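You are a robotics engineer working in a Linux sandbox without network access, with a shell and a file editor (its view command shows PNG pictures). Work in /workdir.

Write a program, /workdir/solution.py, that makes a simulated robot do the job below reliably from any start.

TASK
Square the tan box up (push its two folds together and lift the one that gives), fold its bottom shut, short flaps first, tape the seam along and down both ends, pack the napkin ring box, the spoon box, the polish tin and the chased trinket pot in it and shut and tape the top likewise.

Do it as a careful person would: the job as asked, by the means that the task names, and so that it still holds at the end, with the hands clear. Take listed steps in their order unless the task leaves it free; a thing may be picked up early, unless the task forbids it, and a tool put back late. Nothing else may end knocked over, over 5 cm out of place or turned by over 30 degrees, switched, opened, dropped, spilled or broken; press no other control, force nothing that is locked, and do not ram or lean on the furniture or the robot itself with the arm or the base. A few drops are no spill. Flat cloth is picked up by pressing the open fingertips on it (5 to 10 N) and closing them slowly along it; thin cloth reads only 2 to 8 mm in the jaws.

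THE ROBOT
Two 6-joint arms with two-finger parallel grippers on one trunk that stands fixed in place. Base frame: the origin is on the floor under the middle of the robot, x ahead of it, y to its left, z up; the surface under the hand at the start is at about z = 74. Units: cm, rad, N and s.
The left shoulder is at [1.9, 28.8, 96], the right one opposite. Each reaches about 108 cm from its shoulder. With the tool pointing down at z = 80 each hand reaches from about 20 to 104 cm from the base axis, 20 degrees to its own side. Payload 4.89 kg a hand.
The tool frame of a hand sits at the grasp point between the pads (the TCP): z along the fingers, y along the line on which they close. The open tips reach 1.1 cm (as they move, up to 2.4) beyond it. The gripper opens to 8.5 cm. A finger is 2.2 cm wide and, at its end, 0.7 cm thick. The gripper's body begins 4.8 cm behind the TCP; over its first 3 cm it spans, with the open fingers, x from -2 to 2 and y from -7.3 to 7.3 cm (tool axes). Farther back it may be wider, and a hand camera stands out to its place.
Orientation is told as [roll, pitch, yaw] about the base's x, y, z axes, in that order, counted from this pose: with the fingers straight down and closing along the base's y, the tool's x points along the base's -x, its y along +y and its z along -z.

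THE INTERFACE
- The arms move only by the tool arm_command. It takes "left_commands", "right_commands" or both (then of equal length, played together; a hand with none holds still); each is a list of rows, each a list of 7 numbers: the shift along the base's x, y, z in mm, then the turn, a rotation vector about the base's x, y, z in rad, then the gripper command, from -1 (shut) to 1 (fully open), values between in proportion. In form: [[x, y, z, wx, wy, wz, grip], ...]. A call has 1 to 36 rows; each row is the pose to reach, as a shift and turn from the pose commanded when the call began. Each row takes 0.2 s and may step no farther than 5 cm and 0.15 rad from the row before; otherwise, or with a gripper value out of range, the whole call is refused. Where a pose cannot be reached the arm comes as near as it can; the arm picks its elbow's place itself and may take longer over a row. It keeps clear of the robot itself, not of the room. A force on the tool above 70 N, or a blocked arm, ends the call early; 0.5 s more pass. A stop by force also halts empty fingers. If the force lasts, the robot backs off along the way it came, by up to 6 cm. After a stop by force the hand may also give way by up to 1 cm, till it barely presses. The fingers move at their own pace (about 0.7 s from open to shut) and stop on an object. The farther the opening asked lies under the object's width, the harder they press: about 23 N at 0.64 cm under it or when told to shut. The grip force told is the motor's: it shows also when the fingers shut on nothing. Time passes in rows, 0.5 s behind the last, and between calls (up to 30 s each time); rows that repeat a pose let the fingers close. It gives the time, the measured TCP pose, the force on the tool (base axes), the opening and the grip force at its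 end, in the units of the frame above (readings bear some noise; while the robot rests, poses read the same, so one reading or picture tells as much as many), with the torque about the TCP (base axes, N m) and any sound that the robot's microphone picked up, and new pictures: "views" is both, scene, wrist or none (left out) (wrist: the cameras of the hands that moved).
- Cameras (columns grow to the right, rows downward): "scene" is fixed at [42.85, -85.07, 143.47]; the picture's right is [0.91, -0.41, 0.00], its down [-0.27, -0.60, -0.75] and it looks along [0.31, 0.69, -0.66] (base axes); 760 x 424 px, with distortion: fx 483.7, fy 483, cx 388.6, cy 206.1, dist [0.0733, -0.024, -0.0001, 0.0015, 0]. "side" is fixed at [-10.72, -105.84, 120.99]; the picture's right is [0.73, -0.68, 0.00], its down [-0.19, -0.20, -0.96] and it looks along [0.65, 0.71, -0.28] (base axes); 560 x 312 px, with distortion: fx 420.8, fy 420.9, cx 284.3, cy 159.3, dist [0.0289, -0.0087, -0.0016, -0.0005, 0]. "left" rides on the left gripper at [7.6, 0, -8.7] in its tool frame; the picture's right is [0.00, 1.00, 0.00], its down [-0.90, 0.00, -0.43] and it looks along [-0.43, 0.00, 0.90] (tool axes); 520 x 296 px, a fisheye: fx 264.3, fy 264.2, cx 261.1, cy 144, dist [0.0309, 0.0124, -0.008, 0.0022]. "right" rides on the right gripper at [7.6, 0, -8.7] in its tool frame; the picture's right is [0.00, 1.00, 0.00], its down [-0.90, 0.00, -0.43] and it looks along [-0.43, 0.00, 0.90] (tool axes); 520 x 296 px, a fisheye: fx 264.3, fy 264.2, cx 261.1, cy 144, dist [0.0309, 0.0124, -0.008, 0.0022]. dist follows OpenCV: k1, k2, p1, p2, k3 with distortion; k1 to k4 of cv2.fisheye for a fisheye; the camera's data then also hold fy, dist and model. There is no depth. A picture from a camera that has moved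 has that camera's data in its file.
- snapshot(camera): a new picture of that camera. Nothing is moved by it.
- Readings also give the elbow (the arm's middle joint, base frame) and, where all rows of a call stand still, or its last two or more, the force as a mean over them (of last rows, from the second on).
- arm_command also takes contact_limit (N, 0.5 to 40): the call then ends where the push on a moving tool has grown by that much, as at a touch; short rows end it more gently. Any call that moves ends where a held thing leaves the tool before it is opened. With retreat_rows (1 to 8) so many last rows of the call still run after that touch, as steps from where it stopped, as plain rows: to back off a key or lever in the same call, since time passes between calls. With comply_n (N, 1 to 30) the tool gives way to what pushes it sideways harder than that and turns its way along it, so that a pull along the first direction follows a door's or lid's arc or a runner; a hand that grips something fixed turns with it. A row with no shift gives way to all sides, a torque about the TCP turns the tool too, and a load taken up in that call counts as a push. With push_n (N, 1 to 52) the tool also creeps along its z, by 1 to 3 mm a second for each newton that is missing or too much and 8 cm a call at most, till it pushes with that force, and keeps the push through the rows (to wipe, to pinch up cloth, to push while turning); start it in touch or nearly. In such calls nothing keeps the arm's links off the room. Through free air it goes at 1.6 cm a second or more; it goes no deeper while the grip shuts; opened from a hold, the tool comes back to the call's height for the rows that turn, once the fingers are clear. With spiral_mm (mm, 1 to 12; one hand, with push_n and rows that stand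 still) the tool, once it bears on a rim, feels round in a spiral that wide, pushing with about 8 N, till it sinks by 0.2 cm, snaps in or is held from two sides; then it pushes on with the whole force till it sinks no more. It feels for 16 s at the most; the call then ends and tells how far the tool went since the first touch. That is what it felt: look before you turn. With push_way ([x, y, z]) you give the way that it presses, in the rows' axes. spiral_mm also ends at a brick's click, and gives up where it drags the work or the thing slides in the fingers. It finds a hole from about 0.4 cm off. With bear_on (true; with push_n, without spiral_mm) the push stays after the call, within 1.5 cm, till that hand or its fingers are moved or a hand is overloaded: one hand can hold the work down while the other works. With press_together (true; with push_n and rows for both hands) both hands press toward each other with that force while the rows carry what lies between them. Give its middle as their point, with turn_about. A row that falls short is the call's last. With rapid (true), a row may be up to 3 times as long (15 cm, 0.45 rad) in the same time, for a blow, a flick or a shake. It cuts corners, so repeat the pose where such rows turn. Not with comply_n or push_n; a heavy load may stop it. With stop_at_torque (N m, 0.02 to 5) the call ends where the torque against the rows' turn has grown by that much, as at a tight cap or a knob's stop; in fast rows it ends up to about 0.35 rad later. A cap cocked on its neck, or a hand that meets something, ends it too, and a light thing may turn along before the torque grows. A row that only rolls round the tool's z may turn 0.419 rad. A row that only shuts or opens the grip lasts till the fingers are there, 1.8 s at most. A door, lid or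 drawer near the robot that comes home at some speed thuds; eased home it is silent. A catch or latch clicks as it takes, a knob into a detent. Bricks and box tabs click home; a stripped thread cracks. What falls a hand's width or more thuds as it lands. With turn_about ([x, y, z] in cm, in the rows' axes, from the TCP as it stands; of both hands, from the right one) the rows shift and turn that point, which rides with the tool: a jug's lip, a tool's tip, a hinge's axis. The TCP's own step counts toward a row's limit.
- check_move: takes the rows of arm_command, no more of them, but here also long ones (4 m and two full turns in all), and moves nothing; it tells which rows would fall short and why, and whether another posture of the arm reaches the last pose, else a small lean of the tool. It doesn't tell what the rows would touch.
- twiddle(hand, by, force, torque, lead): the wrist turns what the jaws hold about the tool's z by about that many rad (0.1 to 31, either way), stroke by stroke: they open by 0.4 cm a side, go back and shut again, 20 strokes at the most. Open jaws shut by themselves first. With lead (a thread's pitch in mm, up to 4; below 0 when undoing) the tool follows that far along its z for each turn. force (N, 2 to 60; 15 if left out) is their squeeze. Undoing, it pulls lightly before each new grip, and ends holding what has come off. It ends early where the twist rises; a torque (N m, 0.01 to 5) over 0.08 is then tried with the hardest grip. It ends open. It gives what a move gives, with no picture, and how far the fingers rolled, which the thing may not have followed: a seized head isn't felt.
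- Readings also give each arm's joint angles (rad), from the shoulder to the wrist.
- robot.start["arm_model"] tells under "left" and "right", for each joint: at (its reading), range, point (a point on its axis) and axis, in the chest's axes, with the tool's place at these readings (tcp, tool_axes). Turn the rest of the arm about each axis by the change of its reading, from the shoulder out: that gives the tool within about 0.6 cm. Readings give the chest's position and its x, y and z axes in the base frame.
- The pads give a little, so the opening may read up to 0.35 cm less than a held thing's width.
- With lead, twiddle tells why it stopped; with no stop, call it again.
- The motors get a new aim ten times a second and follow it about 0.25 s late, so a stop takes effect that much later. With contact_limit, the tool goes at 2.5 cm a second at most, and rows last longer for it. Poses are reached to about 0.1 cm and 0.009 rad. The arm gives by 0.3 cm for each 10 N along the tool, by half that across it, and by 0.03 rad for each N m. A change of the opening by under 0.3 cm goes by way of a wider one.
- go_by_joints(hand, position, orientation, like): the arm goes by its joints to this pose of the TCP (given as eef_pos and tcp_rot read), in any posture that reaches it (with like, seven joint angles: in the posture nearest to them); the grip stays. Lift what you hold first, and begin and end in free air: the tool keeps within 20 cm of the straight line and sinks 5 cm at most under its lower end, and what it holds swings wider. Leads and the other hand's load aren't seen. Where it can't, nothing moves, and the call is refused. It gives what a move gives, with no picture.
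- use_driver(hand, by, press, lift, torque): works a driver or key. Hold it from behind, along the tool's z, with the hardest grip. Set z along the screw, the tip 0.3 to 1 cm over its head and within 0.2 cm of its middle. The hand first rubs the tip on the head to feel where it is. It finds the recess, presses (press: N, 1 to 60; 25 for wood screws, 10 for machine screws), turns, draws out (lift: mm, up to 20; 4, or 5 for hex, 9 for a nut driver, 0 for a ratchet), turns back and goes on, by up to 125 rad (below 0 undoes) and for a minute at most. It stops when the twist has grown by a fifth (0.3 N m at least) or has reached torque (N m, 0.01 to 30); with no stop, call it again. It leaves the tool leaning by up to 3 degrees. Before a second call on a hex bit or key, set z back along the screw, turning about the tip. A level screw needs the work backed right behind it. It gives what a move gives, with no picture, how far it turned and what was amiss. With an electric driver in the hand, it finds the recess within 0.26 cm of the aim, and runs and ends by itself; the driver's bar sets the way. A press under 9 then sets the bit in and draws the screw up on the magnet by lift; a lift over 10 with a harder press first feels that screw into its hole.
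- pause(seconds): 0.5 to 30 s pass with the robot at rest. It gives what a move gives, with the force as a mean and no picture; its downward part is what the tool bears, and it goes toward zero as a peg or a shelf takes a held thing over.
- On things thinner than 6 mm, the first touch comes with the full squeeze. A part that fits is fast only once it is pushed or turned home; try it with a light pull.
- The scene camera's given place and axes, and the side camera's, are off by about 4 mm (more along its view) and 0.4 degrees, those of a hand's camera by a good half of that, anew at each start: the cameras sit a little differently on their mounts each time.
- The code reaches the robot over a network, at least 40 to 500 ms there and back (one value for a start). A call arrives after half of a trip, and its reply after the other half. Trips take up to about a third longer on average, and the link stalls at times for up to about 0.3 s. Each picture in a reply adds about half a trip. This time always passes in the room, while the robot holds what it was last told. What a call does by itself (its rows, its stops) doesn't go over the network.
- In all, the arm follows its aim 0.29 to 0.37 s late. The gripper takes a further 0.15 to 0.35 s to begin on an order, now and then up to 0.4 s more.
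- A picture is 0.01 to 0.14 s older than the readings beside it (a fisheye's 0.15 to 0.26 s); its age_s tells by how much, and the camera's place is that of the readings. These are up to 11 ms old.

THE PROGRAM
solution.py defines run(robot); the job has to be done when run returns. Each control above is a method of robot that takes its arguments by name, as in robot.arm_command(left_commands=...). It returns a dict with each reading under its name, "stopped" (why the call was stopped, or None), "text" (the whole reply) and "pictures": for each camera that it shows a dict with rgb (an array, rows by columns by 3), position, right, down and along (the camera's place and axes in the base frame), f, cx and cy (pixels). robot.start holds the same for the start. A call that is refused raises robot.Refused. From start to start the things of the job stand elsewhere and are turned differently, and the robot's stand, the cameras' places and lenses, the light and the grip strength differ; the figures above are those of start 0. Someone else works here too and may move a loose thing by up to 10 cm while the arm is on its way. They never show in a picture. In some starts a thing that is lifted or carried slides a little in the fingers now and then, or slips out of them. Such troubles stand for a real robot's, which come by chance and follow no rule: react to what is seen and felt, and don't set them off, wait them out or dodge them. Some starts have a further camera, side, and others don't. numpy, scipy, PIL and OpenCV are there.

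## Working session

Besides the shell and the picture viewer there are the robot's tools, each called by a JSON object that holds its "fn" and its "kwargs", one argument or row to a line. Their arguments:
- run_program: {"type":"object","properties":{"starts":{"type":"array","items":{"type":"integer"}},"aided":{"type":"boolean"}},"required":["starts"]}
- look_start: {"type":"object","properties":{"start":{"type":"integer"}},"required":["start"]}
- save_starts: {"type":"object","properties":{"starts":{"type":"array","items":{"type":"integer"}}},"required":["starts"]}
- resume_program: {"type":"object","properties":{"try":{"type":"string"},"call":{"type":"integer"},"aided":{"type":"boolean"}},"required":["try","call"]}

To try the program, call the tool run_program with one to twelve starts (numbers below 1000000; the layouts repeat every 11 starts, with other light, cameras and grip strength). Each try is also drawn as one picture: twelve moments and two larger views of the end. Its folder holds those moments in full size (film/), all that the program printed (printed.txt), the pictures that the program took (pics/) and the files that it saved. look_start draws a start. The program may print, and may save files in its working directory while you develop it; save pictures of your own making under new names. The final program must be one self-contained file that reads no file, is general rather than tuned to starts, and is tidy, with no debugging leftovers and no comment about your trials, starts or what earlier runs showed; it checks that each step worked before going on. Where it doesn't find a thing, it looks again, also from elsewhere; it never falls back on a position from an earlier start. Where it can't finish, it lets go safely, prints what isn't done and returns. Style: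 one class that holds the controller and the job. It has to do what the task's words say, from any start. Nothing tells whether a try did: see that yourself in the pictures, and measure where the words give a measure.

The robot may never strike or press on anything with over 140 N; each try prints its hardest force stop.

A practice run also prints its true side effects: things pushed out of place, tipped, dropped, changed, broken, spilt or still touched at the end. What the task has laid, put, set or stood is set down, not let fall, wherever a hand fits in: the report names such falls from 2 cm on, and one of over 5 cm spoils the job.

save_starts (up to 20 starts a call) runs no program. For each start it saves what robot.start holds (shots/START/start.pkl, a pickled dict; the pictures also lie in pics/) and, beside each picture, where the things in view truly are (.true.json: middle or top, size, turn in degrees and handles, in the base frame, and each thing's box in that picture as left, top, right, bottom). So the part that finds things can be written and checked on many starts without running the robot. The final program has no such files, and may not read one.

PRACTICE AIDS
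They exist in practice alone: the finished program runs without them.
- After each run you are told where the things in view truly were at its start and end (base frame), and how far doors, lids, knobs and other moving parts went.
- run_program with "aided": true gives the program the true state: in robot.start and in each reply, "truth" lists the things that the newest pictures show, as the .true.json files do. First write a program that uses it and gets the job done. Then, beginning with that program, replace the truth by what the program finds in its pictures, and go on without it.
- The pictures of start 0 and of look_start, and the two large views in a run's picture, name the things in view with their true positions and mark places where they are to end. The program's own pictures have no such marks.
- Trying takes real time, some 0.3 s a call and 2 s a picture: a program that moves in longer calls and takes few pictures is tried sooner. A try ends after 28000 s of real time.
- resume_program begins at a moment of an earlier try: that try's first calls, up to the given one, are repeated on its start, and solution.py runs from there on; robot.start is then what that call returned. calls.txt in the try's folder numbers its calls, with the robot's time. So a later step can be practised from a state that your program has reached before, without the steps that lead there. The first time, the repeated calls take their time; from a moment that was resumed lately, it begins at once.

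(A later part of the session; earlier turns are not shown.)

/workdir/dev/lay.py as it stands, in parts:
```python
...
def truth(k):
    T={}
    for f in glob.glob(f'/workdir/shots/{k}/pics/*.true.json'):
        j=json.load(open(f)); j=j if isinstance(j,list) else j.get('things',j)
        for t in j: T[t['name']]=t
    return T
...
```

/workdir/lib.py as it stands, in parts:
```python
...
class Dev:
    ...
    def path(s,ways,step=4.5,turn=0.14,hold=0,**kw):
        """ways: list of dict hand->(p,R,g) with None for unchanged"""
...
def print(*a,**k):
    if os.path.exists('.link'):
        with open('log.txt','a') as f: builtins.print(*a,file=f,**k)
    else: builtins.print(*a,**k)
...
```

View /workdir/dev/m.png

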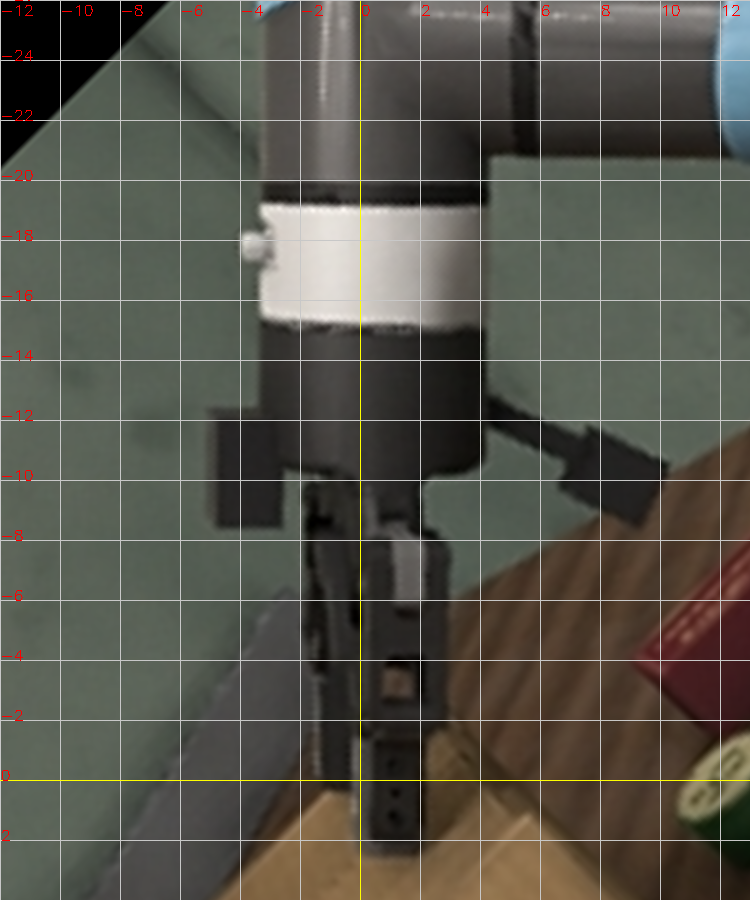

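```bash
cd /workdir; ls -la . dev runs | head -100; cat lib.py
```

```text
.:
total 48
drwxr-xr-x  8 agent agent  4096 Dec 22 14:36 .
drwxr-xr-x 22 root  root   4096 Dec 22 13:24 ..
drwxr-xr-x  2 agent agent  4096 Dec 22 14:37 __pycache__
drwxr-xr-x  2 agent agent  4096 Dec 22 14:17 dev
-rw-r--r--  1 agent agent 11116 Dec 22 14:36 lib.py
drwxr-xr-x  2 agent agent  4096 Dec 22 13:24 pics
drwxr-xr-x 22 agent agent  4096 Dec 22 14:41 runs
drwxr-xr-x 22 agent agent  4096 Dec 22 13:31 shots
-rw-r--r--  1 agent agent   709 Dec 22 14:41 solution.py
drwxr-xr-x  3 agent agent  4096 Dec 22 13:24 start0

dev:
total 5316
drwxr-xr-x 2 agent agent    4096 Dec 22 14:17 .
drwxr-xr-x 8 agent agent    4096 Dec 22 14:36 ..
-rw-r--r-- 1 agent agent     149 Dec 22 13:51 dry.py
-rwxr-xr-x 1 agent agent     196 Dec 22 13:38 last.sh
-rw-r--r-- 1 agent agent    1534 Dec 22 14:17 lay.py
-rw-r--r-- 1 agent agent  577116 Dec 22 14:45 m.png
-rw-r--r-- 1 agent agent 4132436 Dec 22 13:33 m1.png
-rw-r--r-- 1 agent agent  707559 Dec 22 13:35 m2.png
-rw-r--r-- 1 agent agent     747 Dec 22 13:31 mont.py

runs:
total 88
drwxr-xr-x 22 agent agent 4096 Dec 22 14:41 .
drwxr-xr-x  8 agent agent 4096 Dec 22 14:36 ..
drwxr-xr-x  4 agent agent 4096 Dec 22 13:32 002_start7
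drwxr-xr-x  4 agent agent 4096 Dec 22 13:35 003_start7
drwxr-xr-x  4 agent agent 4096 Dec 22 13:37 004_start7
drwxr-xr-x  4 agent agent 4096 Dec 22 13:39 005_start7
drwxr-xr-x  4 agent agent 4096 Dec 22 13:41 006_start7
drwxr-xr-x  4 agent agent 4096 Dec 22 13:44 007_start7
drwxr-xr-x  4 agent agent 4096 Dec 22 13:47 008_start7
drwxr-xr-x  4 agent agent 4096 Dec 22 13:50 009_start7
drwxr-xr-x  4 agent agent 4096 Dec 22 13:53 010_start7
drwxr-xr-x  4 agent agent 4096 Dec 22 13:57 011_start7
drwxr-xr-x  4 agent agent 4096 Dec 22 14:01 012_start7
drwxr-xr-x  4 agent agent 4096 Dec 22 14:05 013_start7
drwxr-xr-x  4 agent agent 4096 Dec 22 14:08 014_start7
drwxr-xr-x  4 agent agent 4096 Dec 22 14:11 015_start7
drwxr-xr-x  3 agent agent 4096 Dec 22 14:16 016_start7
drwxr-xr-x  4 agent agent 4096 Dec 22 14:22 017_start7
drwxr-xr-x  4 agent agent 4096 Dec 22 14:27 018_start7
drwxr-xr-x  4 agent agent 4096 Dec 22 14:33 019_start7
drwxr-xr-x  4 agent agent 4096 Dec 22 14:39 020_start7
drwxr-xr-x  4 agent agent 4096 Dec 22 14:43 021_start7
import numpy as np, cv2, json, pickle, time, os
from scipy.spatial.transform import Rotation as Rot
R0=np.diag([-1.,1.,-1.])
def A(*v): return np.array(v,float)
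def unit(v):
    v=np.asarray(v,float); return v/np.linalg.norm(v)
def rot(axis,deg): return Rot.from_rotvec(unit(axis)*np.radians(deg)).as_matrix()
X,Y,Z=np.eye(3)
def frame(z,x=None,y=None):
    z=unit(z)
    if x is not None:
        x=unit(np.asarray(x,float)-z*np.dot(x,z)); y=np.cross(z,x)
    else:
        y=unit(np.asarray(y,float)-z*np.dot(y,z)); x=np.cross(y,z)
    return np.column_stack([x,y,z])
def down(yaw=0): return rot(Z,yaw)@R0
np.set_printoptions(precision=2,suppress=True,linewidth=200)
class Dev:
    def __init__(s,robot):
        s.robot=robot; s.last=robot.start; s.p={}; s.R={}; s.g={}
        for h in('left','right'):
            s.sync(h); s.g[h]=s.last[h+'_finger_gap'] if s.last[h+'_grip_force']<1 else 0
        s.n=0
    def meas(s,h): return np.array(s.last[h+'_eef_pos'],float), Rot.from_euler('xyz',s.last[h+'_tcp_rot']).as_matrix()@R0
    def sync(s,h): s.p[h],s.R[h]=s.meas(h)
    def force(s,h): return np.array(s.last[h+'_wrist_force'])
    def show(s,tag='',hands=('left','right')):
        r=s.last
        if isinstance(s.robot,Fake): return print('.',tag)
        print(f"[{r['time']:.1f}] {tag} ",[l for l in r['text'].split('\n')[1:] if not l.startswith(('left_','right_','chest','left joints','right joints','stopped in'))])
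        for h in hands:
            p,R=s.meas(h)
            print('   ',h[0],p,'err %.2f %.1f'%(np.linalg.norm(p-s.p[h]),np.degrees(Rot.from_matrix(R@s.R[h].T).magnitude())),'F',r.get(h+'_mean force',r[h+'_wrist_force']),'T',r[h+'_ft_torque'],'gap',r[h+'_finger_gap'],r[h+'_grip_force'])
    def path(s,ways,step=4.5,turn=0.14,hold=0,**kw):
        """ways: list of dict hand->(p,R,g) with None for unchanged"""
        hands=[h for h in('left','right') if any(h in w for w in ways)]
        cur={h:(s.p[h],s.R[h],s.g[h]) for h in hands}; seq=[]
        for w in ways:
            nxt=dict(cur); n=1; sw={}
            for h in hands:
                if h in w:
                    t=list(w[h])+[None]*3
                    nxt[h]=tuple(cur[h][i] if t[i] is None else (np.asarray(t[i],float) if i<2 else t[i]) for i in range(3))
                sw[h]=swing(h,cur[h],nxt[h])
                n=max(n,np.linalg.norm(nxt[h][0]-cur[h][0])/w.get('step',step),np.hypot(np.linalg.norm(sw[h][0]),sw[h][1])/w.get('turn',turn))
            n=int(np.ceil(n-1e-6))
            for k in range(1,n+1):
                u=k/n
                seq.append({h:(cur[h][0]+(nxt[h][0]-cur[h][0])*u,Rot.from_rotvec(sw[h][0]*u).as_matrix()@cur[h][1]@rot(Z,np.degrees(sw[h][1])*u),nxt[h][2]) for h in hands})
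            cur=nxt
        seq+=[seq[-1]]*hold
        views=kw.pop('views',None)
        worst={}
        for q in seq:
            for k,v in clear({h:q.get(h,(s.p[h],s.R[h],s.g[h])) for h in s.p}).items(): worst[k]=min(v,worst.get(k,99))
        bad={k:round(float(v),2) for k,v in worst.items() if v<(.05 if 'lim' in k else 1.5)}
        if bad: print('   WARN',bad,{h:(seq[-1][h][0],ik(h,*seq[-1][h][:2])) for h in hands})
        while seq:
            part,seq=seq[:36],seq[36:]
            args={h+'_commands':[[*map(float,(q[h][0]-s.p[h])*10),*map(float,Rot.from_matrix(q[h][1]@s.R[h].T).as_rotvec()),float(np.clip(q[h][2]/4.25-1,-1,1))] for q in part] for h in hands}
            if views and not seq: args['views']=views
            s.last=s.robot.arm_command(**args,**kw)
            for h in hands: s.p[h],s.R[h],s.g[h]=part[-1][h]
            for h in hands:
                if not isinstance(s.robot,Fake) and 'short' in s.last['text']:
                    print('SHORT',[l for l in s.last['text'].split('\n') if 'short' in l]); s.sync(h); print(s.last[h+'_joint angles']); raise SystemExit
            if s.last['stopped'] or 'push_n' in kw or 'comply_n' in kw:
                if s.last['stopped']: print('STOP',s.last['stopped'][:300])

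                for h in s.p: s.sync(h)
                if s.last['stopped'] and 'held thing left' in s.last['stopped']:
                    k=int(s.last['stopped'].split('row ')[1].split()[0])
                    return s.path([dict(q) for q in part[max(k-1,0):]+seq],**kw)
                if s.last['stopped']: break
        return s.last
    def move(s,h,p=None,R=None,g=None,**kw): return s.path([{h:(p,R,g)}],**kw)
    def both(s,l,r,**kw): return s.path([{'left':l,'right':r}],**kw)
    def joints(s,h,p,R,like=None):
        kw={'like':list(map(float,ik(h,p,R) if like is None else like))}
        s.last=s.robot.go_by_joints(hand=h,position=list(map(float,p)),orientation=list(map(float,Rot.from_matrix(R@R0).as_euler('xyz'))),**kw); s.sync(h)
        if isinstance(s.robot,Fake): s.p[h],s.R[h]=p,R
    def snap(s,cam,name=None):
        if isinstance(s.robot,Fake): s.truth={}; return
        r=s.robot.snapshot(camera=cam); pic=r['pictures'][cam]
        s.n+=1; name=f'v{s.n:02d}_{name or cam}'
        cv2.imwrite(name+'.png',pic['rgb'][:,:,::-1]); pickle.dump(r,open(name+'.pkl','wb'))
        s.truth={t['name']:t for t in (r.get('truth') or [])} if not isinstance(r.get('truth'),dict) else {t['name']:t for t in r['truth'].get('things',[])}
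        return pic
    def campose(s,eye,target,upish):
        along=unit(np.asarray(target,float)-eye)
        dn=-unit(np.asarray(upish,float)-along*np.dot(upish,along)); right=np.cross(dn,along)
        C=np.column_stack([right,dn,along]); T=np.column_stack([[0,1,0],unit([-.9028,0,-.43]),unit([-.43,0,.9028])])
        R=C@T.T
        return np.asarray(eye,float)-R@A(7.6,0,-8.7),R
MIR=np.diag([1.,-1.,1.])
def ik(h,p,R,flip=False,full=False):
    p=np.asarray(p,float)
    if h=='left': p=MIR@p; R=MIR@R@MIR
    t=R[:,2]; B=A(6,-42,96); w=p-24.2*t-B
    r=np.hypot(w[0],w[1])
    if r<13.5: return None
    q0=np.arctan2(w[1],w[0])-np.arcsin(13.4/r)
    e=A(np.cos(q0),np.sin(q0),0); n=A(-e[1],e[0],0)
    q5=np.arccos(np.clip(t@n,-1,1))*(-1 if flip else 1)
    t0=(t-n*np.cos(q5))/np.sin(q5)
    phi=np.arctan2(-t0@e,-t0[2]); l=np.cos(phi)*e-np.sin(phi)*Z
    a,b=(w-10*l)@e,(w-10*l)[2]
    c=(a*a+b*b-42.5**2-39.2**2)/(2*42.5*39.2)
    if abs(c)>1: return None
    q3=np.arccos(c); q1=np.arctan2(a,b)-np.arctan2(39.2*np.sin(q3),42.5+39.2*np.cos(q3))
    q4=(q1+q3-phi+1.335)%(2*np.pi)-1.335
    q6=np.arctan2(R[:,1]@l,-R[:,0]@l)
    q=A(q0,q1,0,q3,q4,q5,q6)
    if not full: return q
    el=B+42.5*(np.sin(q1)*e+np.cos(q1)*Z); W=B+w
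    pts=dict(sh=B+13.8*n,el1=el+13.8*n,el=el+.7*n,w1=W-10*l-12.7*n,w2=W-10*l,w3=W)
    if h=='left': pts={k:MIR@v for k,v in pts.items()}
    return q,pts
def project(pic,P):
    P=np.asarray(P,float); d=P-np.asarray(pic['position'])
    x,y,z=d@np.asarray(pic['right']),d@np.asarray(pic['down']),d@np.asarray(pic['along'])
    k=pic['dist']
    if pic['model']=='fisheye':
        r=np.hypot(x,y)+1e-12; th=np.arctan2(r,z); t2=th*th
        s=th*(1+t2*(k[0]+t2*(k[1]+t2*(k[2]+t2*k[3]))))/r; u,v=x*s,y*s
    else:
        x,y=x/z,y/z; r2=x*x+y*y; s=1+r2*(k[0]+r2*(k[1]+r2*k[4]))
        u=x*s+2*k[2]*x*y+k[3]*(r2+2*x*x); v=y*s+k[2]*(r2+2*y*y)+2*k[3]*x*y
    return np.stack([pic['f']*u+pic['cx'],pic['fy']*v+pic['cy']],-1)
def ray(pic,uv):
    K=np.array([[pic['f'],0,pic['cx']],[0,pic['fy'],pic['cy']],[0,0,1.]]); uv=np.asarray(uv,float).reshape(-1,1,2)
    n=(cv2.fisheye.undistortPoints if pic['model']=='fisheye' else cv2.undistortPoints)(uv,K,np.asarray(pic['dist'],float)).reshape(-1,2)
    d=n[:,:1]*pic['right']+n[:,1:]*pic['down']+pic['along']
    return d/np.linalg.norm(d,axis=1,keepdims=True)
def ortho(pic,o,a,b,na,nb):
    i,j=np.meshgrid(np.arange(na),np.arange(nb))
    uv=project(pic,np.asarray(o)+i[...,None]*np.asarray(a)+j[...,None]*np.asarray(b)).astype(np.float32)
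    return cv2.remap(pic['rgb'],uv[...,0],uv[...,1],cv2.INTER_CUBIC)
def tr(d):
    T=d.truth
    if not T: return
    print('   TRUTH',{k:(v['centre'],v['yaw'],v['tilt']) for k,v in T.items() if k in('tan box','blue tape gun')},' '.join(k[8:].replace(' flap','').replace(' bottom','B').replace(' top','T').replace(' wall','W')+'=%g'%v['now'] for k,v in sorted(T.items()) if 'now' in v and abs(v['now'])>.5 and 'back wall' not in k))
import builtins
def print(*a,**k):
    if os.path.exists('.link'):
        with open('log.txt','a') as f: builtins.print(*a,file=f,**k)
    else: builtins.print(*a,**k)
def reach(g): return float(np.interp(g,[0,2,4,6,7.5,8.5],[2.42,2.38,2.2,1.87,1.47,1.1]))
def seg(a,b,r):
    n=max(2,int(np.linalg.norm(b-a)/max(r*.6,1))+1); return [(*(a+(b-a)*u),r) for u in np.linspace(0,1,n)]
def spheres(h,p,R,g):
    o=ik(h,p,R,full=True)
    if o is None: return None,None
    q,k=o; t=R[:,2]; l=unit(k['w3']-k['w2']); n=unit(k['w2']-k['w1'])
    S=seg(k['sh'],k['el1'],5.5)+seg(k['el1'],k['el'],6)+seg(k['el'],k['w1'],4.5)+seg(k['w1']-n*2,k['w2'],4.5)+seg(k['w2']-l*1.5,k['w3'],4.3)+seg(k['w3']-t*2,p-11*t,4)
    T=lambda *v:p+R@A(*v)
    G=[(*T(7.9,0,-9.6),2.0),(*T(-4,0,-10),2)]+seg(T(0,-g/4-3.2,-6.3),T(0,g/4+3.2,-6.3),2)
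    return q,np.array(S+G)
LO=A(-2.967,-1.658,-1,.2,-1.152,.2,-3.054);HI=A(2.967,1.955,1,2.862,4.765,2.94,3.054)
def clear(st,edge=56):
    out={};S={}
    for h,(p,R,g) in st.items():
        q,S[h]=spheres(h,p,R,g)
        if q is None: return {h+' reach':-1}
        out[h[0]+'lim']=min((q-LO).min(),(HI-q).min())
        s=S[h]; out[h[0]+'tab']=(np.hypot(np.maximum(edge-s[:,0],0),np.maximum(s[:,2]-74,0))-s[:,3]).min()
    if len(S)==2:
        a,b=S['left'],S['right']; out['arms']=(np.linalg.norm(a[:,None,:3]-b[None,:,:3],axis=2)-a[:,None,3]-b[None,:,3]).min()
    return out
class Fake:
    class Refused(Exception): pass
    def __init__(s,start): s.start=start
    def __getattr__(s,n): return lambda **k:s.start
ROLLER=A(23.5,-3.3,0)
def gripframe(gam,top=False):
    G=rot(Y,-gam)@R0
    return G@rot(Z,180) if top else G
def gunframe(s,lam):
    l=np.radians(lam); u=-np.cos(l)*Z-np.sin(l)*s; v=-np.cos(l)*s+np.sin(l)*Z
    return np.column_stack([u,v,np.cross(u,v)])
def lean(az,tilt,closing):
    z=-(np.cos(np.radians(tilt))*Z+np.sin(np.radians(tilt))*(rot(Z,az)@X))
    return frame(z,y=closing)
def touch(R,g,pt,n):
    return (pt+n*(1.1*abs(R[:,0]@n)+(g/2+.7)*abs(R[:,1]@n))-R[:,2]*reach(g),R,g)

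def swing(h,a,b):
    za,zb=a[1][:,2],b[1][:,2]; c=np.cross(za,zb); v=c/(np.linalg.norm(c)+1e-12)*np.arctan2(np.linalg.norm(c),za@zb)
    M=(Rot.from_rotvec(v).as_matrix()@a[1]).T@b[1]; roll=np.arctan2(M[1,0],M[0,0])
    if abs(roll)>.3:
        qs=[ik(h,a[0]+(b[0]-a[0])*u,Rot.from_rotvec(v*u).as_matrix()@a[1]@rot(Z,np.degrees(roll)*u)) for u in np.linspace(0,1,9)]
        q=[x[6] for x in qs if x is not None]
        if q: roll+=(q[-1]-np.unwrap(q)[-1])*(1 if h=='right' else -1)
    return v,roll
def view(d,h,eye,target):
    best=None; al=unit(target-eye); u0=np.cross(al,A(.3,.5,.1))
    for a in range(0,360,15):
        p,R=d.campose(eye,target,rot(al,a)@u0); c=clear({h:(p,R,8)})
        q=ik(h,p,R)
        if q is None: continue
        sc=min(c[h[0]+'lim'],.5)+min(c[h[0]+'tab'],4)/8-R[2,2]*.3
        if best is None or sc>best[0]: best=sc,p,R
    return best[1],best[2],8.5
```

```bash
cd /workdir; cat solution.py; cat dev/dry.py dev/last.sh dev/mont.py dev/lay.py; nproc; free -g
```

```text
import sys
sys.path.insert(0,'/workdir')
from lib import *
def run(robot):
    t0=time.time()
    d=Dev(robot)
    beta=136; s=rot(Z,beta)@X; b=np.cross(Z,s); C=A(73.1,-8.05,92.8)
    RL=lean(beta,45,-b)
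    d.path([{'right':(A(70,-35,110),None,4),'left':touch(RL,8.5,C+s*7+Z*9,Z)}]); d.snap('side'); tr(d)
    for n in (1,3,6):
        d.path([{'left':touch(RL,8.5,C+s*7-Z*.8,Z)}],step=1.5); d.show(n,['left'])
        t1=time.time()
        for k in range(n): robot.pause(seconds=10)
        print(time.time()-t1)
        d.move('left',hold=4); d.show(n,['left'])
        d.path([{'left':touch(RL,8.5,C+s*7+Z*7,Z)}],step=1.5,hold=3); d.snap('side'); tr(d)
    robot.pause(seconds=20); d.snap('side'); tr(d)
import sys; sys.path.insert(0,'/workdir')
from lib import *
import solution
solution.run(Fake(pickle.load(open('/workdir/shots/7/start.pkl','rb'))))
#!/bin/bash
# usage: last.sh cols width [glob]
d=$(ls -d /workdir/runs/* | tail -1); echo $d; date
python3 /workdir/dev/mont.py /workdir/dev/m.png ${1:-3} ${2:-560} $d/${3:-v*}.png
cat $d/log.txt
import sys, cv2, numpy as np
def mont(files, out, cols=3, w=None, labels=None):
    ims=[cv2.imread(f) if isinstance(f,str) else f for f in files]
    w=w or ims[0].shape[1]
    ims=[cv2.resize(i,(w,int(i.shape[0]*w/i.shape[1])),interpolation=cv2.INTER_CUBIC) for i in ims]
    h=max(i.shape[0] for i in ims)
    rows=(len(ims)+cols-1)//cols
    M=np.zeros((rows*h,cols*w,3),np.uint8)
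    for k,i in enumerate(ims):
        r,c=divmod(k,cols); M[r*h:r*h+i.shape[0],c*w:c*w+w]=i
        l=labels[k] if labels else (files[k][-28:] if isinstance(files[k],str) else str(k))
        cv2.putText(M,l,(c*w+3,r*h+12),0,0.4,(0,255,255),1)
    cv2.imwrite(out,M)
if __name__=='__main__':
    mont(sys.argv[4:],sys.argv[1],int(sys.argv[2]),int(sys.argv[3]))
import sys; sys.path.insert(0,'/workdir')
from lib import *
import glob
def truth(k):
    T={}
    for f in glob.glob(f'/workdir/shots/{k}/pics/*.true.json'):
        j=json.load(open(f)); j=j if isinstance(j,list) else j.get('things',j)
        for t in j: T[t['name']]=t
    return T
if __name__=='__main__':
  ims=[]
  for k in range(20):
    T=truth(k); im=np.full((300,560,3),255,np.uint8)
    P=lambda p:(int((55-p[1])*4),int((120-p[0])*4))
    for x in (60,80,100): cv2.line(im,P((x,55)),P((x,-85)),(220,220,220))
    for y in (-60,-40,-20,0,20,40): cv2.line(im,P((40,y)),P((120,y)),(220,220,220) if y else (120,120,120))
    def rect(c,yaw,a,b,col):
        R=rot(Z,yaw); cv2.polylines(im,[np.array([P(A(*c)+R@A(i*a/2,j*b/2,0)) for i,j in((1,1),(1,-1),(-1,-1),(-1,1))])],True,col,2)
    for n,t in T.items():
        if n=='tan box back wall': rect(A(*t['centre'])-rot(Z,T['tan box']['yaw'])@X*7.5,T['tan box']['yaw'],37,26.2,(60,130,180)) if 'tan box' in T else 0
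        if n in('napkin ring box','spoon box','blue tape gun'): rect(t['centre'],t['yaw'],*t['size'][:2],(0,0,160) if 'nap' in n else (200,80,0))
        if n in('polish tin','chased trinket pot'): cv2.circle(im,P(t['centre']),11,(0,160,0) if 'tin' in n else (90,90,90),2)
    cv2.putText(im,str(k),(5,20),0,.7,(0,0,0),2); ims.append(im)
  o=[0,11,1,12,2,13,3,14,4,15,5,16,6,17,7,18,8,19,9,10]
  cv2.imwrite('/workdir/dev/m.png',cv2.resize(np.vstack([np.hstack([ims[i] for i in o[r*4:r*4+4]]) for r in range(5)]),None,fx=.8,fy=.8,interpolation=cv2.INTER_AREA))
2
               total        used        free      shared  buff/cache   available
Mem:               3           0           3           0           0           3
Swap:              0           0           0
```

```bash
cd /workdir; python3 dev/lay.py; cat runs/020_start7/solution.py 2>/dev/null | head -80; ls runs/020_start7; python3 -c "
import sys; sys.path.insert(0,'dev')
from lay import *
T=truth(7)
for k,v in T.items(): print(k,v)
"
```

```text
import sys
sys.path.insert(0,'/workdir')
from lib import *
def run(robot):
    t0=time.time()
    d=Dev(robot); h='right'
    gp=A(4.25,0,.4); GF=gripframe(44.3,True)
    beta=137; s=rot(Z,beta)@X; b=np.cross(Z,s); C=A(73.3,-7.75,92.8)
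    def at(c,lam):
        G=gunframe(s,lam); return {h:(c+G@(gp-ROLLER),G@GF)}
    R2=lean(70,50,-s); P2=C-b*5.8
    if isinstance(robot,Fake): d.both(touch(R2,0,P2,Z),at(C+s*12.5-Z*6,40)[h]); print('go')
    d.move(h,d.p[h]+s*3,step=.5,hold=3); d.show('off')
    d.move(h,d.p[h]+s*3+Z*12,step=1.5,hold=3); d.show('off'); d.snap('side')
    d.move('left',d.p['left']+Z*8+Y*10,g=8); d.snap('side'); tr(d)
    G0=rot(Z,10); H=A(70.0,-46.9,76.9); p=H+G0@gp; R=G0@GF
    d.path([{h:(A(62,-35,115),R@rot(Z,-180))},{h:(A(72,-50,106),R@rot(Z,-180))},{h:(A(72,-50,106),R)},{h:(p+Z*4,)},{h:(p,),'step':.6}],hold=2); d.show('down')
    d.move(h,g=5,hold=3); d.move(h,p+Z*15,g=8.5)
    d.path([{h:view(d,h,C-s*22+b*12+Z*5,C-s*11-Z*4),'left':d.campose(C+s*25+Z*5,C+s*11-Z*4,-Z)}],hold=2)
    d.snap('left'); d.snap('right'); tr(d); print(list(d.truth))
    d.path([{h:(A(65,-40,110),R0),'left':view(d,'left',C+s*8+Z*20,C)}],hold=2); d.snap('left'); tr(d)
calls.txt
film
film.png
log.txt
pics
printed.txt
solution.py
v01_side.pkl
v01_side.png
v02_side.pkl
v02_side.png
v03_left.pkl
v03_left.png
v04_right.pkl
v04_right.png
v05_left.pkl
v05_left.png
tan box {'name': 'tan box', 'centre': [76.5, -2.5, 74.2], 'size': [22.0, 11.1, 0.4], 'yaw': -90.0, 'tilt': 0, 'foot_top_z': [74.0, 74.3]}
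napkin ring box {'name': 'napkin ring box', 'centre': [79.1, 32.4, 76.2], 'size': [10.0, 4.8, 4.4], 'yaw': 133.0, 'tilt': 0, 'foot_top_z': [74.0, 78.4], 'box': [228, 190, 283, 241]}
tan box inside {'name': 'tan box inside', 'top': [71.5, -2.5, 81.8], 'size': [20.8, 13.8], 'yaw': -90.0}
spoon box {'name': 'spoon box', 'centre': [65.6, 31.2, 75.3], 'size': [12.5, 4.4, 2.6], 'yaw': 130.0, 'tilt': 0, 'foot_top_z': [74.0, 76.6], 'box': [213, 122, 284, 185]}
polish tin {'name': 'polish tin', 'centre': [75.6, 16.8, 75.5], 'size': [5.4, 5.4, 3.0], 'yaw': 123.0, 'tilt': 0, 'foot_top_z': [74.0, 77.0], 'box': [171, 184, 191, 215]}
chased trinket pot {'name': 'chased trinket pot', 'centre': [95.1, 10.9, 75.9], 'size': [5.4, 5.4, 3.8], 'yaw': -151.0, 'tilt': 0, 'foot_top_z': [74.0, 77.8], 'box': [157, 249, 181, 273]}
tan box right bottom flap {'name': 'tan box right bottom flap', 'centre': [67.5, -21.0, 74.4], 'handles': [[64.5, -18.6, 74.4]], 'moves': 'turns', 'axis': [0.0, 1.0, -0.03], 'pivot': [71.3, -21.0, 74.4], 'now': -0.0, 'shut_open': [90.0, 0.0]}
tan box back bottom flap {'name': 'tan box back bottom flap', 'centre': [67.1, -17.5, 75.1], 'handles': [[64.1, -21.1, 75.1]], 'moves': 'turns', 'axis': [0.0, -1.0, 0.0], 'pivot': [70.9, -17.5, 75.1], 'now': 0.0, 'shut_open': [90.0, 0.0], 'box': [5, 142, 76, 174]}
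tan box right wall {'name': 'tan box right wall', 'centre': [76.5, -21.0, 74.4], 'moves': 'turns', 'axis': [-1.0, 0.0, 0.0], 'pivot': [76.5, -13.5, 74.3], 'now': 2.0, 'shut_open': [90.0, 0.0]}
tan box back wall {'name': 'tan box back wall', 'centre': [76.5, -17.5, 75.1], 'moves': 'turns', 'axis': [-1.0, 0.0, 0.0], 'pivot': [76.5, -28.5, 74.9], 'now': 178.0, 'shut_open': [90.0, 0.0], 'box': [14, 169, 93, 215]}
tan box right top flap {'name': 'tan box right top flap', 'centre': [85.5, -21.0, 74.4], 'handles': [[88.5, -21.0, 74.4]], 'moves': 'turns', 'axis': [0.0, -1.0, 0.03], 'pivot': [81.7, -21.0, 74.4], 'now': -0.0, 'shut_open': [90.0, 0.0]}
blue tape gun {'name': 'blue tape gun', 'centre': [78.9, -43.6, 76.9], 'size': [30.7, 12.5, 5.8], 'yaw': 10.0, 'tilt': 0, 'foot_top_z': [74.0, 79.8], 'handles': [[70.0, -46.9, 76.9]], 'box': [-40, 145, 22, 245]}
tan box back top flap {'name': 'tan box back top flap', 'centre': [85.9, -17.5, 75.1], 'handles': [[88.9, -17.5, 75.1]], 'moves': 'turns', 'axis': [0.0, 1.0, 0.0], 'pivot': [82.1, -17.5, 75.1], 'now': 0.0, 'shut_open': [90.0, 0.0], 'box': [31, 205, 101, 237]}
tan box front bottom flap {'name': 'tan box front bottom flap', 'centre': [67.1, -2.5, 74.2], 'handles': [[64.1, 1.1, 74.2]], 'moves': 'turns', 'axis': [0.0, 1.0, 0.0], 'pivot': [70.9, -2.5, 74.2], 'now': 0.0, 'shut_open': [90.0, 0.0], 'box': [47, 139, 135, 174]}
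tan box left bottom flap {'name': 'tan box left bottom flap', 'centre': [67.5, 1.0, 74.8], 'handles': [[64.5, -1.4, 74.9]], 'moves': 'turns', 'axis': [0.0, -1.0, 0.03], 'pivot': [71.3, 1.0, 74.8], 'now': 0.0, 'shut_open': [90.0, 0.0], 'box': [67, 143, 136, 179]}
tan box left wall {'name': 'tan box left wall', 'centre': [76.5, 1.0, 74.8], 'moves': 'turns', 'axis': [-1.0, 0.0, 0.0], 'pivot': [76.5, -6.5, 74.9], 'now': 2.0, 'shut_open': [90.0, 0.0], 'box': [77, 174, 143, 217]}
```

View /workdir/dev/m.png

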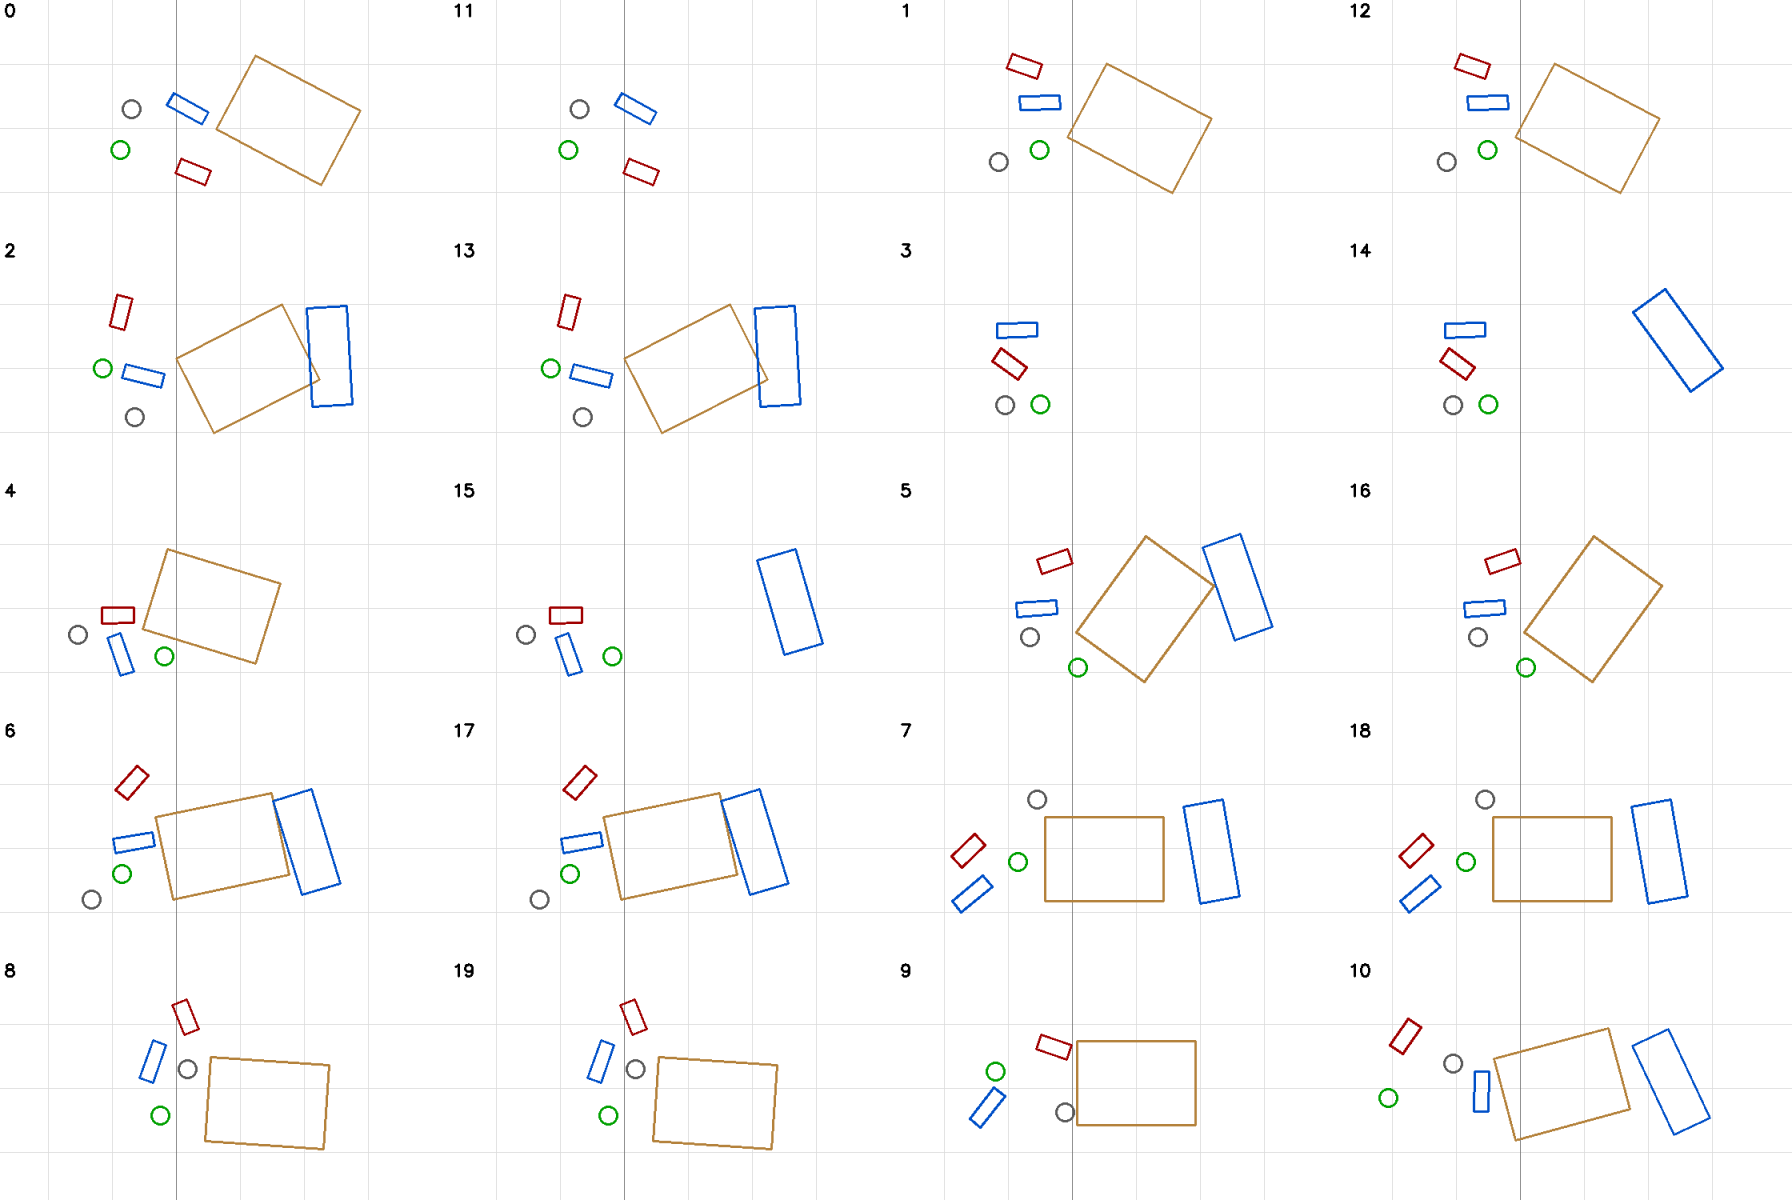

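View /workdir/start0/pics/000_scene.png

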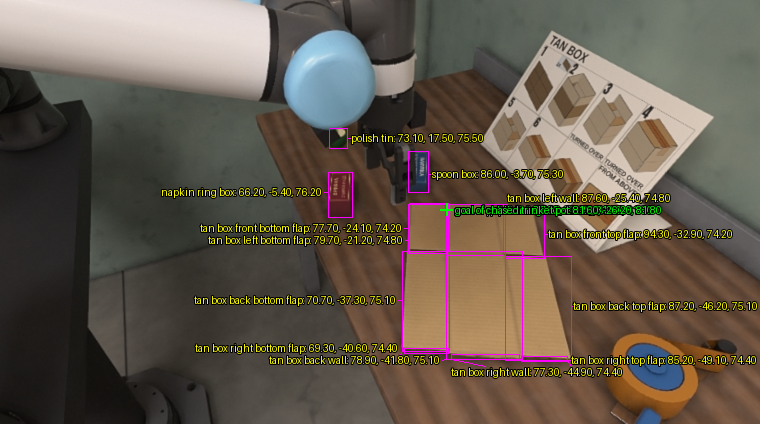

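```bash
cd /workdir; for n in 005 007 008 009 010; do echo "=== $n"; tail -n +5 runs/${n}_start7/solution.py; done
```

```text
=== 005
    t0=time.time()
    d=Dev(robot)
    d.both((A(76.5,9.7,76.2),),(A(76.5,-30.0,75.95),),step=.3); d.show()
    d.move('right',d.p['right']+A(0,3,0),step=.15,contact_limit=6); d.show(); d.snap('side'); tr(d)
    p0=d.p['right'].copy()
    for a in (10,20,40,65,90):
        W=[]
        for b in np.linspace(a-(10 if a<30 else 20 if a<50 else 25),a,6)[1:]:
            b=np.radians(b)
            W.append({'right':(p0+A(0,15-15*np.cos(b)+min(.3,b*3),15*np.sin(b)-min(1,b*2)),)})
        d.path(W,step=.5,hold=3); d.show(a); d.snap('side'); tr(d)
    d.move('right',d.p['right']+A(0,-3,0),step=.5,hold=3);  d.show(); d.snap('side'); tr(d)
    d.move('right',d.p['right']+A(0,-4,-1),step=.5,hold=3);  d.show(); d.snap('side'); tr(d)
    print(time.time()-t0)
=== 007
    t0=time.time()
    d=Dev(robot)
    d.p['left']=A(76.5,10.2,75.95); d.R['left']=down(-90); d.R['right']=down(90); d.p['right']=A(76.45,-28.81+2.45,76.67)
    d.g={'left':6,'right':6}
    prev=5
    for a in (15,30,60,90):
        W=[]
        for b in np.linspace(prev,a,6)[1:]:
            t=np.clip((b-40)*.5,0,30); piv=A(76.5,9.1,74.1)
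            r=np.radians(b)
            W.append({'right':(A(76.5,-28.9+15-15*np.cos(r)+min(2.5,14/b),75.95+15*np.sin(r)-min(1.5,r*5)),),
              'left':(piv+rot(X,-t)@(A(76.5,10.2,75.95)-piv)+Z*2.2*np.sin(np.radians(t)),rot(X,-t)@down(-90))})
        prev=a
        d.path(W,step=.5,hold=3); d.show(a); d.snap('side'); tr(d)
    d.move('right',d.p['right']+A(0,-3,0),step=.5,hold=3);  d.show(); d.snap('side'); tr(d)
    d.move('right',d.p['right']+A(0,-7,-2),step=.5,hold=3);  d.show(); d.snap('side'); tr(d)
    print(time.time()-t0)
=== 008
    t0=time.time()
    d=Dev(robot)
    RL=rot(Y,-50)@R0
    d.path([{'left':(A(76.5,16,90),None,0)},{'left':(A(58,10,90),RL)},{'left':(A(58,0,78),)},{'left':(A(63.8,0,77.5),)}])
    d.move('left',A(63.8,0,74),contact_limit=6,step=.4); d.move('left',d.p['left']-Z*.2); d.show()
    def at(b):
        r=np.radians(b); t=np.clip(b-85,0,80)*0
        return A(76.5,-12.8-15*np.cos(r)-1.4+np.clip((b-110)/40,0,1)*.3,74.4+15*np.sin(r)+np.clip((b-90)/30,0,1)*1.5)
    prev=50
    for a,back in ((110,55),(130,60),(150,65),(165,70)):
        d.path([{'right':(at(b),)} for b in np.linspace(prev,a,14)[1:]],hold=4); d.show(a); d.snap('side'); tr(d)
        d.path([{'right':(at(b),)} for b in np.linspace(a,back,14)[1:]],hold=4); d.show(back); d.snap('side'); tr(d)
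        prev=back
        if max(d.truth.get('tan box right wall',{}).get('now',0),d.truth.get('tan box left wall',{}).get('now',0))>84: break
    robot.pause(seconds=20); d.snap('side'); tr(d)
    print(time.time()-t0)
=== 009
    t0=time.time()
    d=Dev(robot)
    d.path([{'right':(A(76.6,-6,89),)},{'right':(A(76.6,-20,89),)}],step=1,hold=5); d.snap('side'); tr(d)
    d.move('left',A(58,0,84),rot(Y,-85)@R0)
    robot.pause(seconds=5); d.snap('side'); tr(d)
    d.move('right',A(76,-30,100))
    for a in (60,90,120,150):
        d.snap('left'); t=d.truth['tan box right bottom flap']; pv=A(*t['pivot']); print(t)
        def at(b):
            r=np.radians(b); tip=pv+5*A(-np.cos(r),np.sin(r),0)+.2*A(-np.sin(r),-np.cos(r),0)
            return tip-X*2.4-Y*(.7 if b<=90 else -.7)
        d.path([{'left':(A(58,at(-10)[1],pv[2]),)},{'left':(at(-10),)}])
        d.path([{'left':(at(b),)} for b in np.linspace(-10,min(a,90),12)[1:]]+([{'left':(pv+A(2.0*np.tan(np.radians(a-90))-2.6,2.7,0),),'step':.6}] if a>90 else []),hold=4); d.show(a,['left']); d.snap('side'); tr(d)
        d.move('left',A(58,*d.p['left'][1:]),step=1,hold=5); d.snap('side'); tr(d)
    print(time.time()-t0)
=== 010
    t0=time.time()
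    d=Dev(robot)
    def clamp(c,pitch,half,back=0):
        o={}
        for h,s in(('left',1),('right',-1)):
            P=rot(Y,-pitch); R=P@rot(X,-30*s)@down(-90*s)
            o[h]=(c+Y*s*half+P@Z*back-R@A(-1.1,0,1.87),R,6)
        return o
    c=A(77.1,3.3,81.8)
    d.path([{'left':(A(58,10,98),rot(Y,-50)@R0),'right':(A(76,-25,98),)},clamp(c+Z*14,55,17),clamp(c,55,15),clamp(c,55,12.5)]); d.show()
    d.path([clamp(c,55,11.0)],step=.3,hold=3); d.show(); d.snap('side'); tr(d)
    c2=A(67,-10,87.3)
    W=[clamp(c+Z*3,55,11)]
    for u in np.linspace(0,1,13)[1:]:
        a=u*np.pi/2; cc=c+(c2-c)*u; cc[2]=74+2+7.7*np.cos(a)+13.3*np.sin(a)
        W.append(clamp(cc,55-90*u,11))
    d.path(W,hold=2); d.show(); d.snap('side'); tr(d)
    d.path([clamp(c2,-35,11)],step=.4,hold=2); d.show()
    d.path([clamp(c2,-35,14)],step=.5); d.show();  d.snap('side'); tr(d)
    d.path([clamp(c2+Z*8,0,16),clamp(c2+Z*20,0,16)]); d.snap('side'); tr(d); d.snap('left'); T=dict(d.truth); d.snap('right'); T.update(d.truth)
    pv={'left':A(67,1.2,92.4),'right':A(67,-21.2,92.4)}
    for h in pv:
        if f'tan box {h} bottom flap' in T: pv[h]=A(*T[f'tan box {h} bottom flap']['pivot'])
    for k,v in T.items():
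        if 'pivot' in v: print(k,v['centre'],v['pivot'],v['axis'])
    def at(a,r):
        o={}
        for h,s in(('left',1),('right',-1)):
            R=rot(X,-20*s)@down(-90*s); b=np.radians(a); S=-Y*s
            dr=S*np.sin(b)+Z*np.cos(b); n=-S*np.cos(b)+Z*np.sin(b)
            o[h]=(pv[h]+r*dr+(.2+1.1*abs(R[:,0]@n))*n-R[:,2]*2.4,R,0)
        return o
    d.path([at(-30,7)])
    prev=-30
    for a,back in((45,0),(90,20),(120,50),(135,60),(150,60)):
        rr=lambda b:np.interp(b,[0,90,135],[5.5,5,4.5])
        d.path([at(b,rr(b)) for b in np.linspace(prev,a,12)[1:]],hold=5); d.show(a); d.snap('side'); tr(d)
        d.path([at(b,rr(b)) for b in np.linspace(a,back,8)[1:]],hold=5); d.snap('side'); tr(d); prev=back
        if a==135 and abs(d.force('left')[2])>10: break
    print(time.time()-t0)
```

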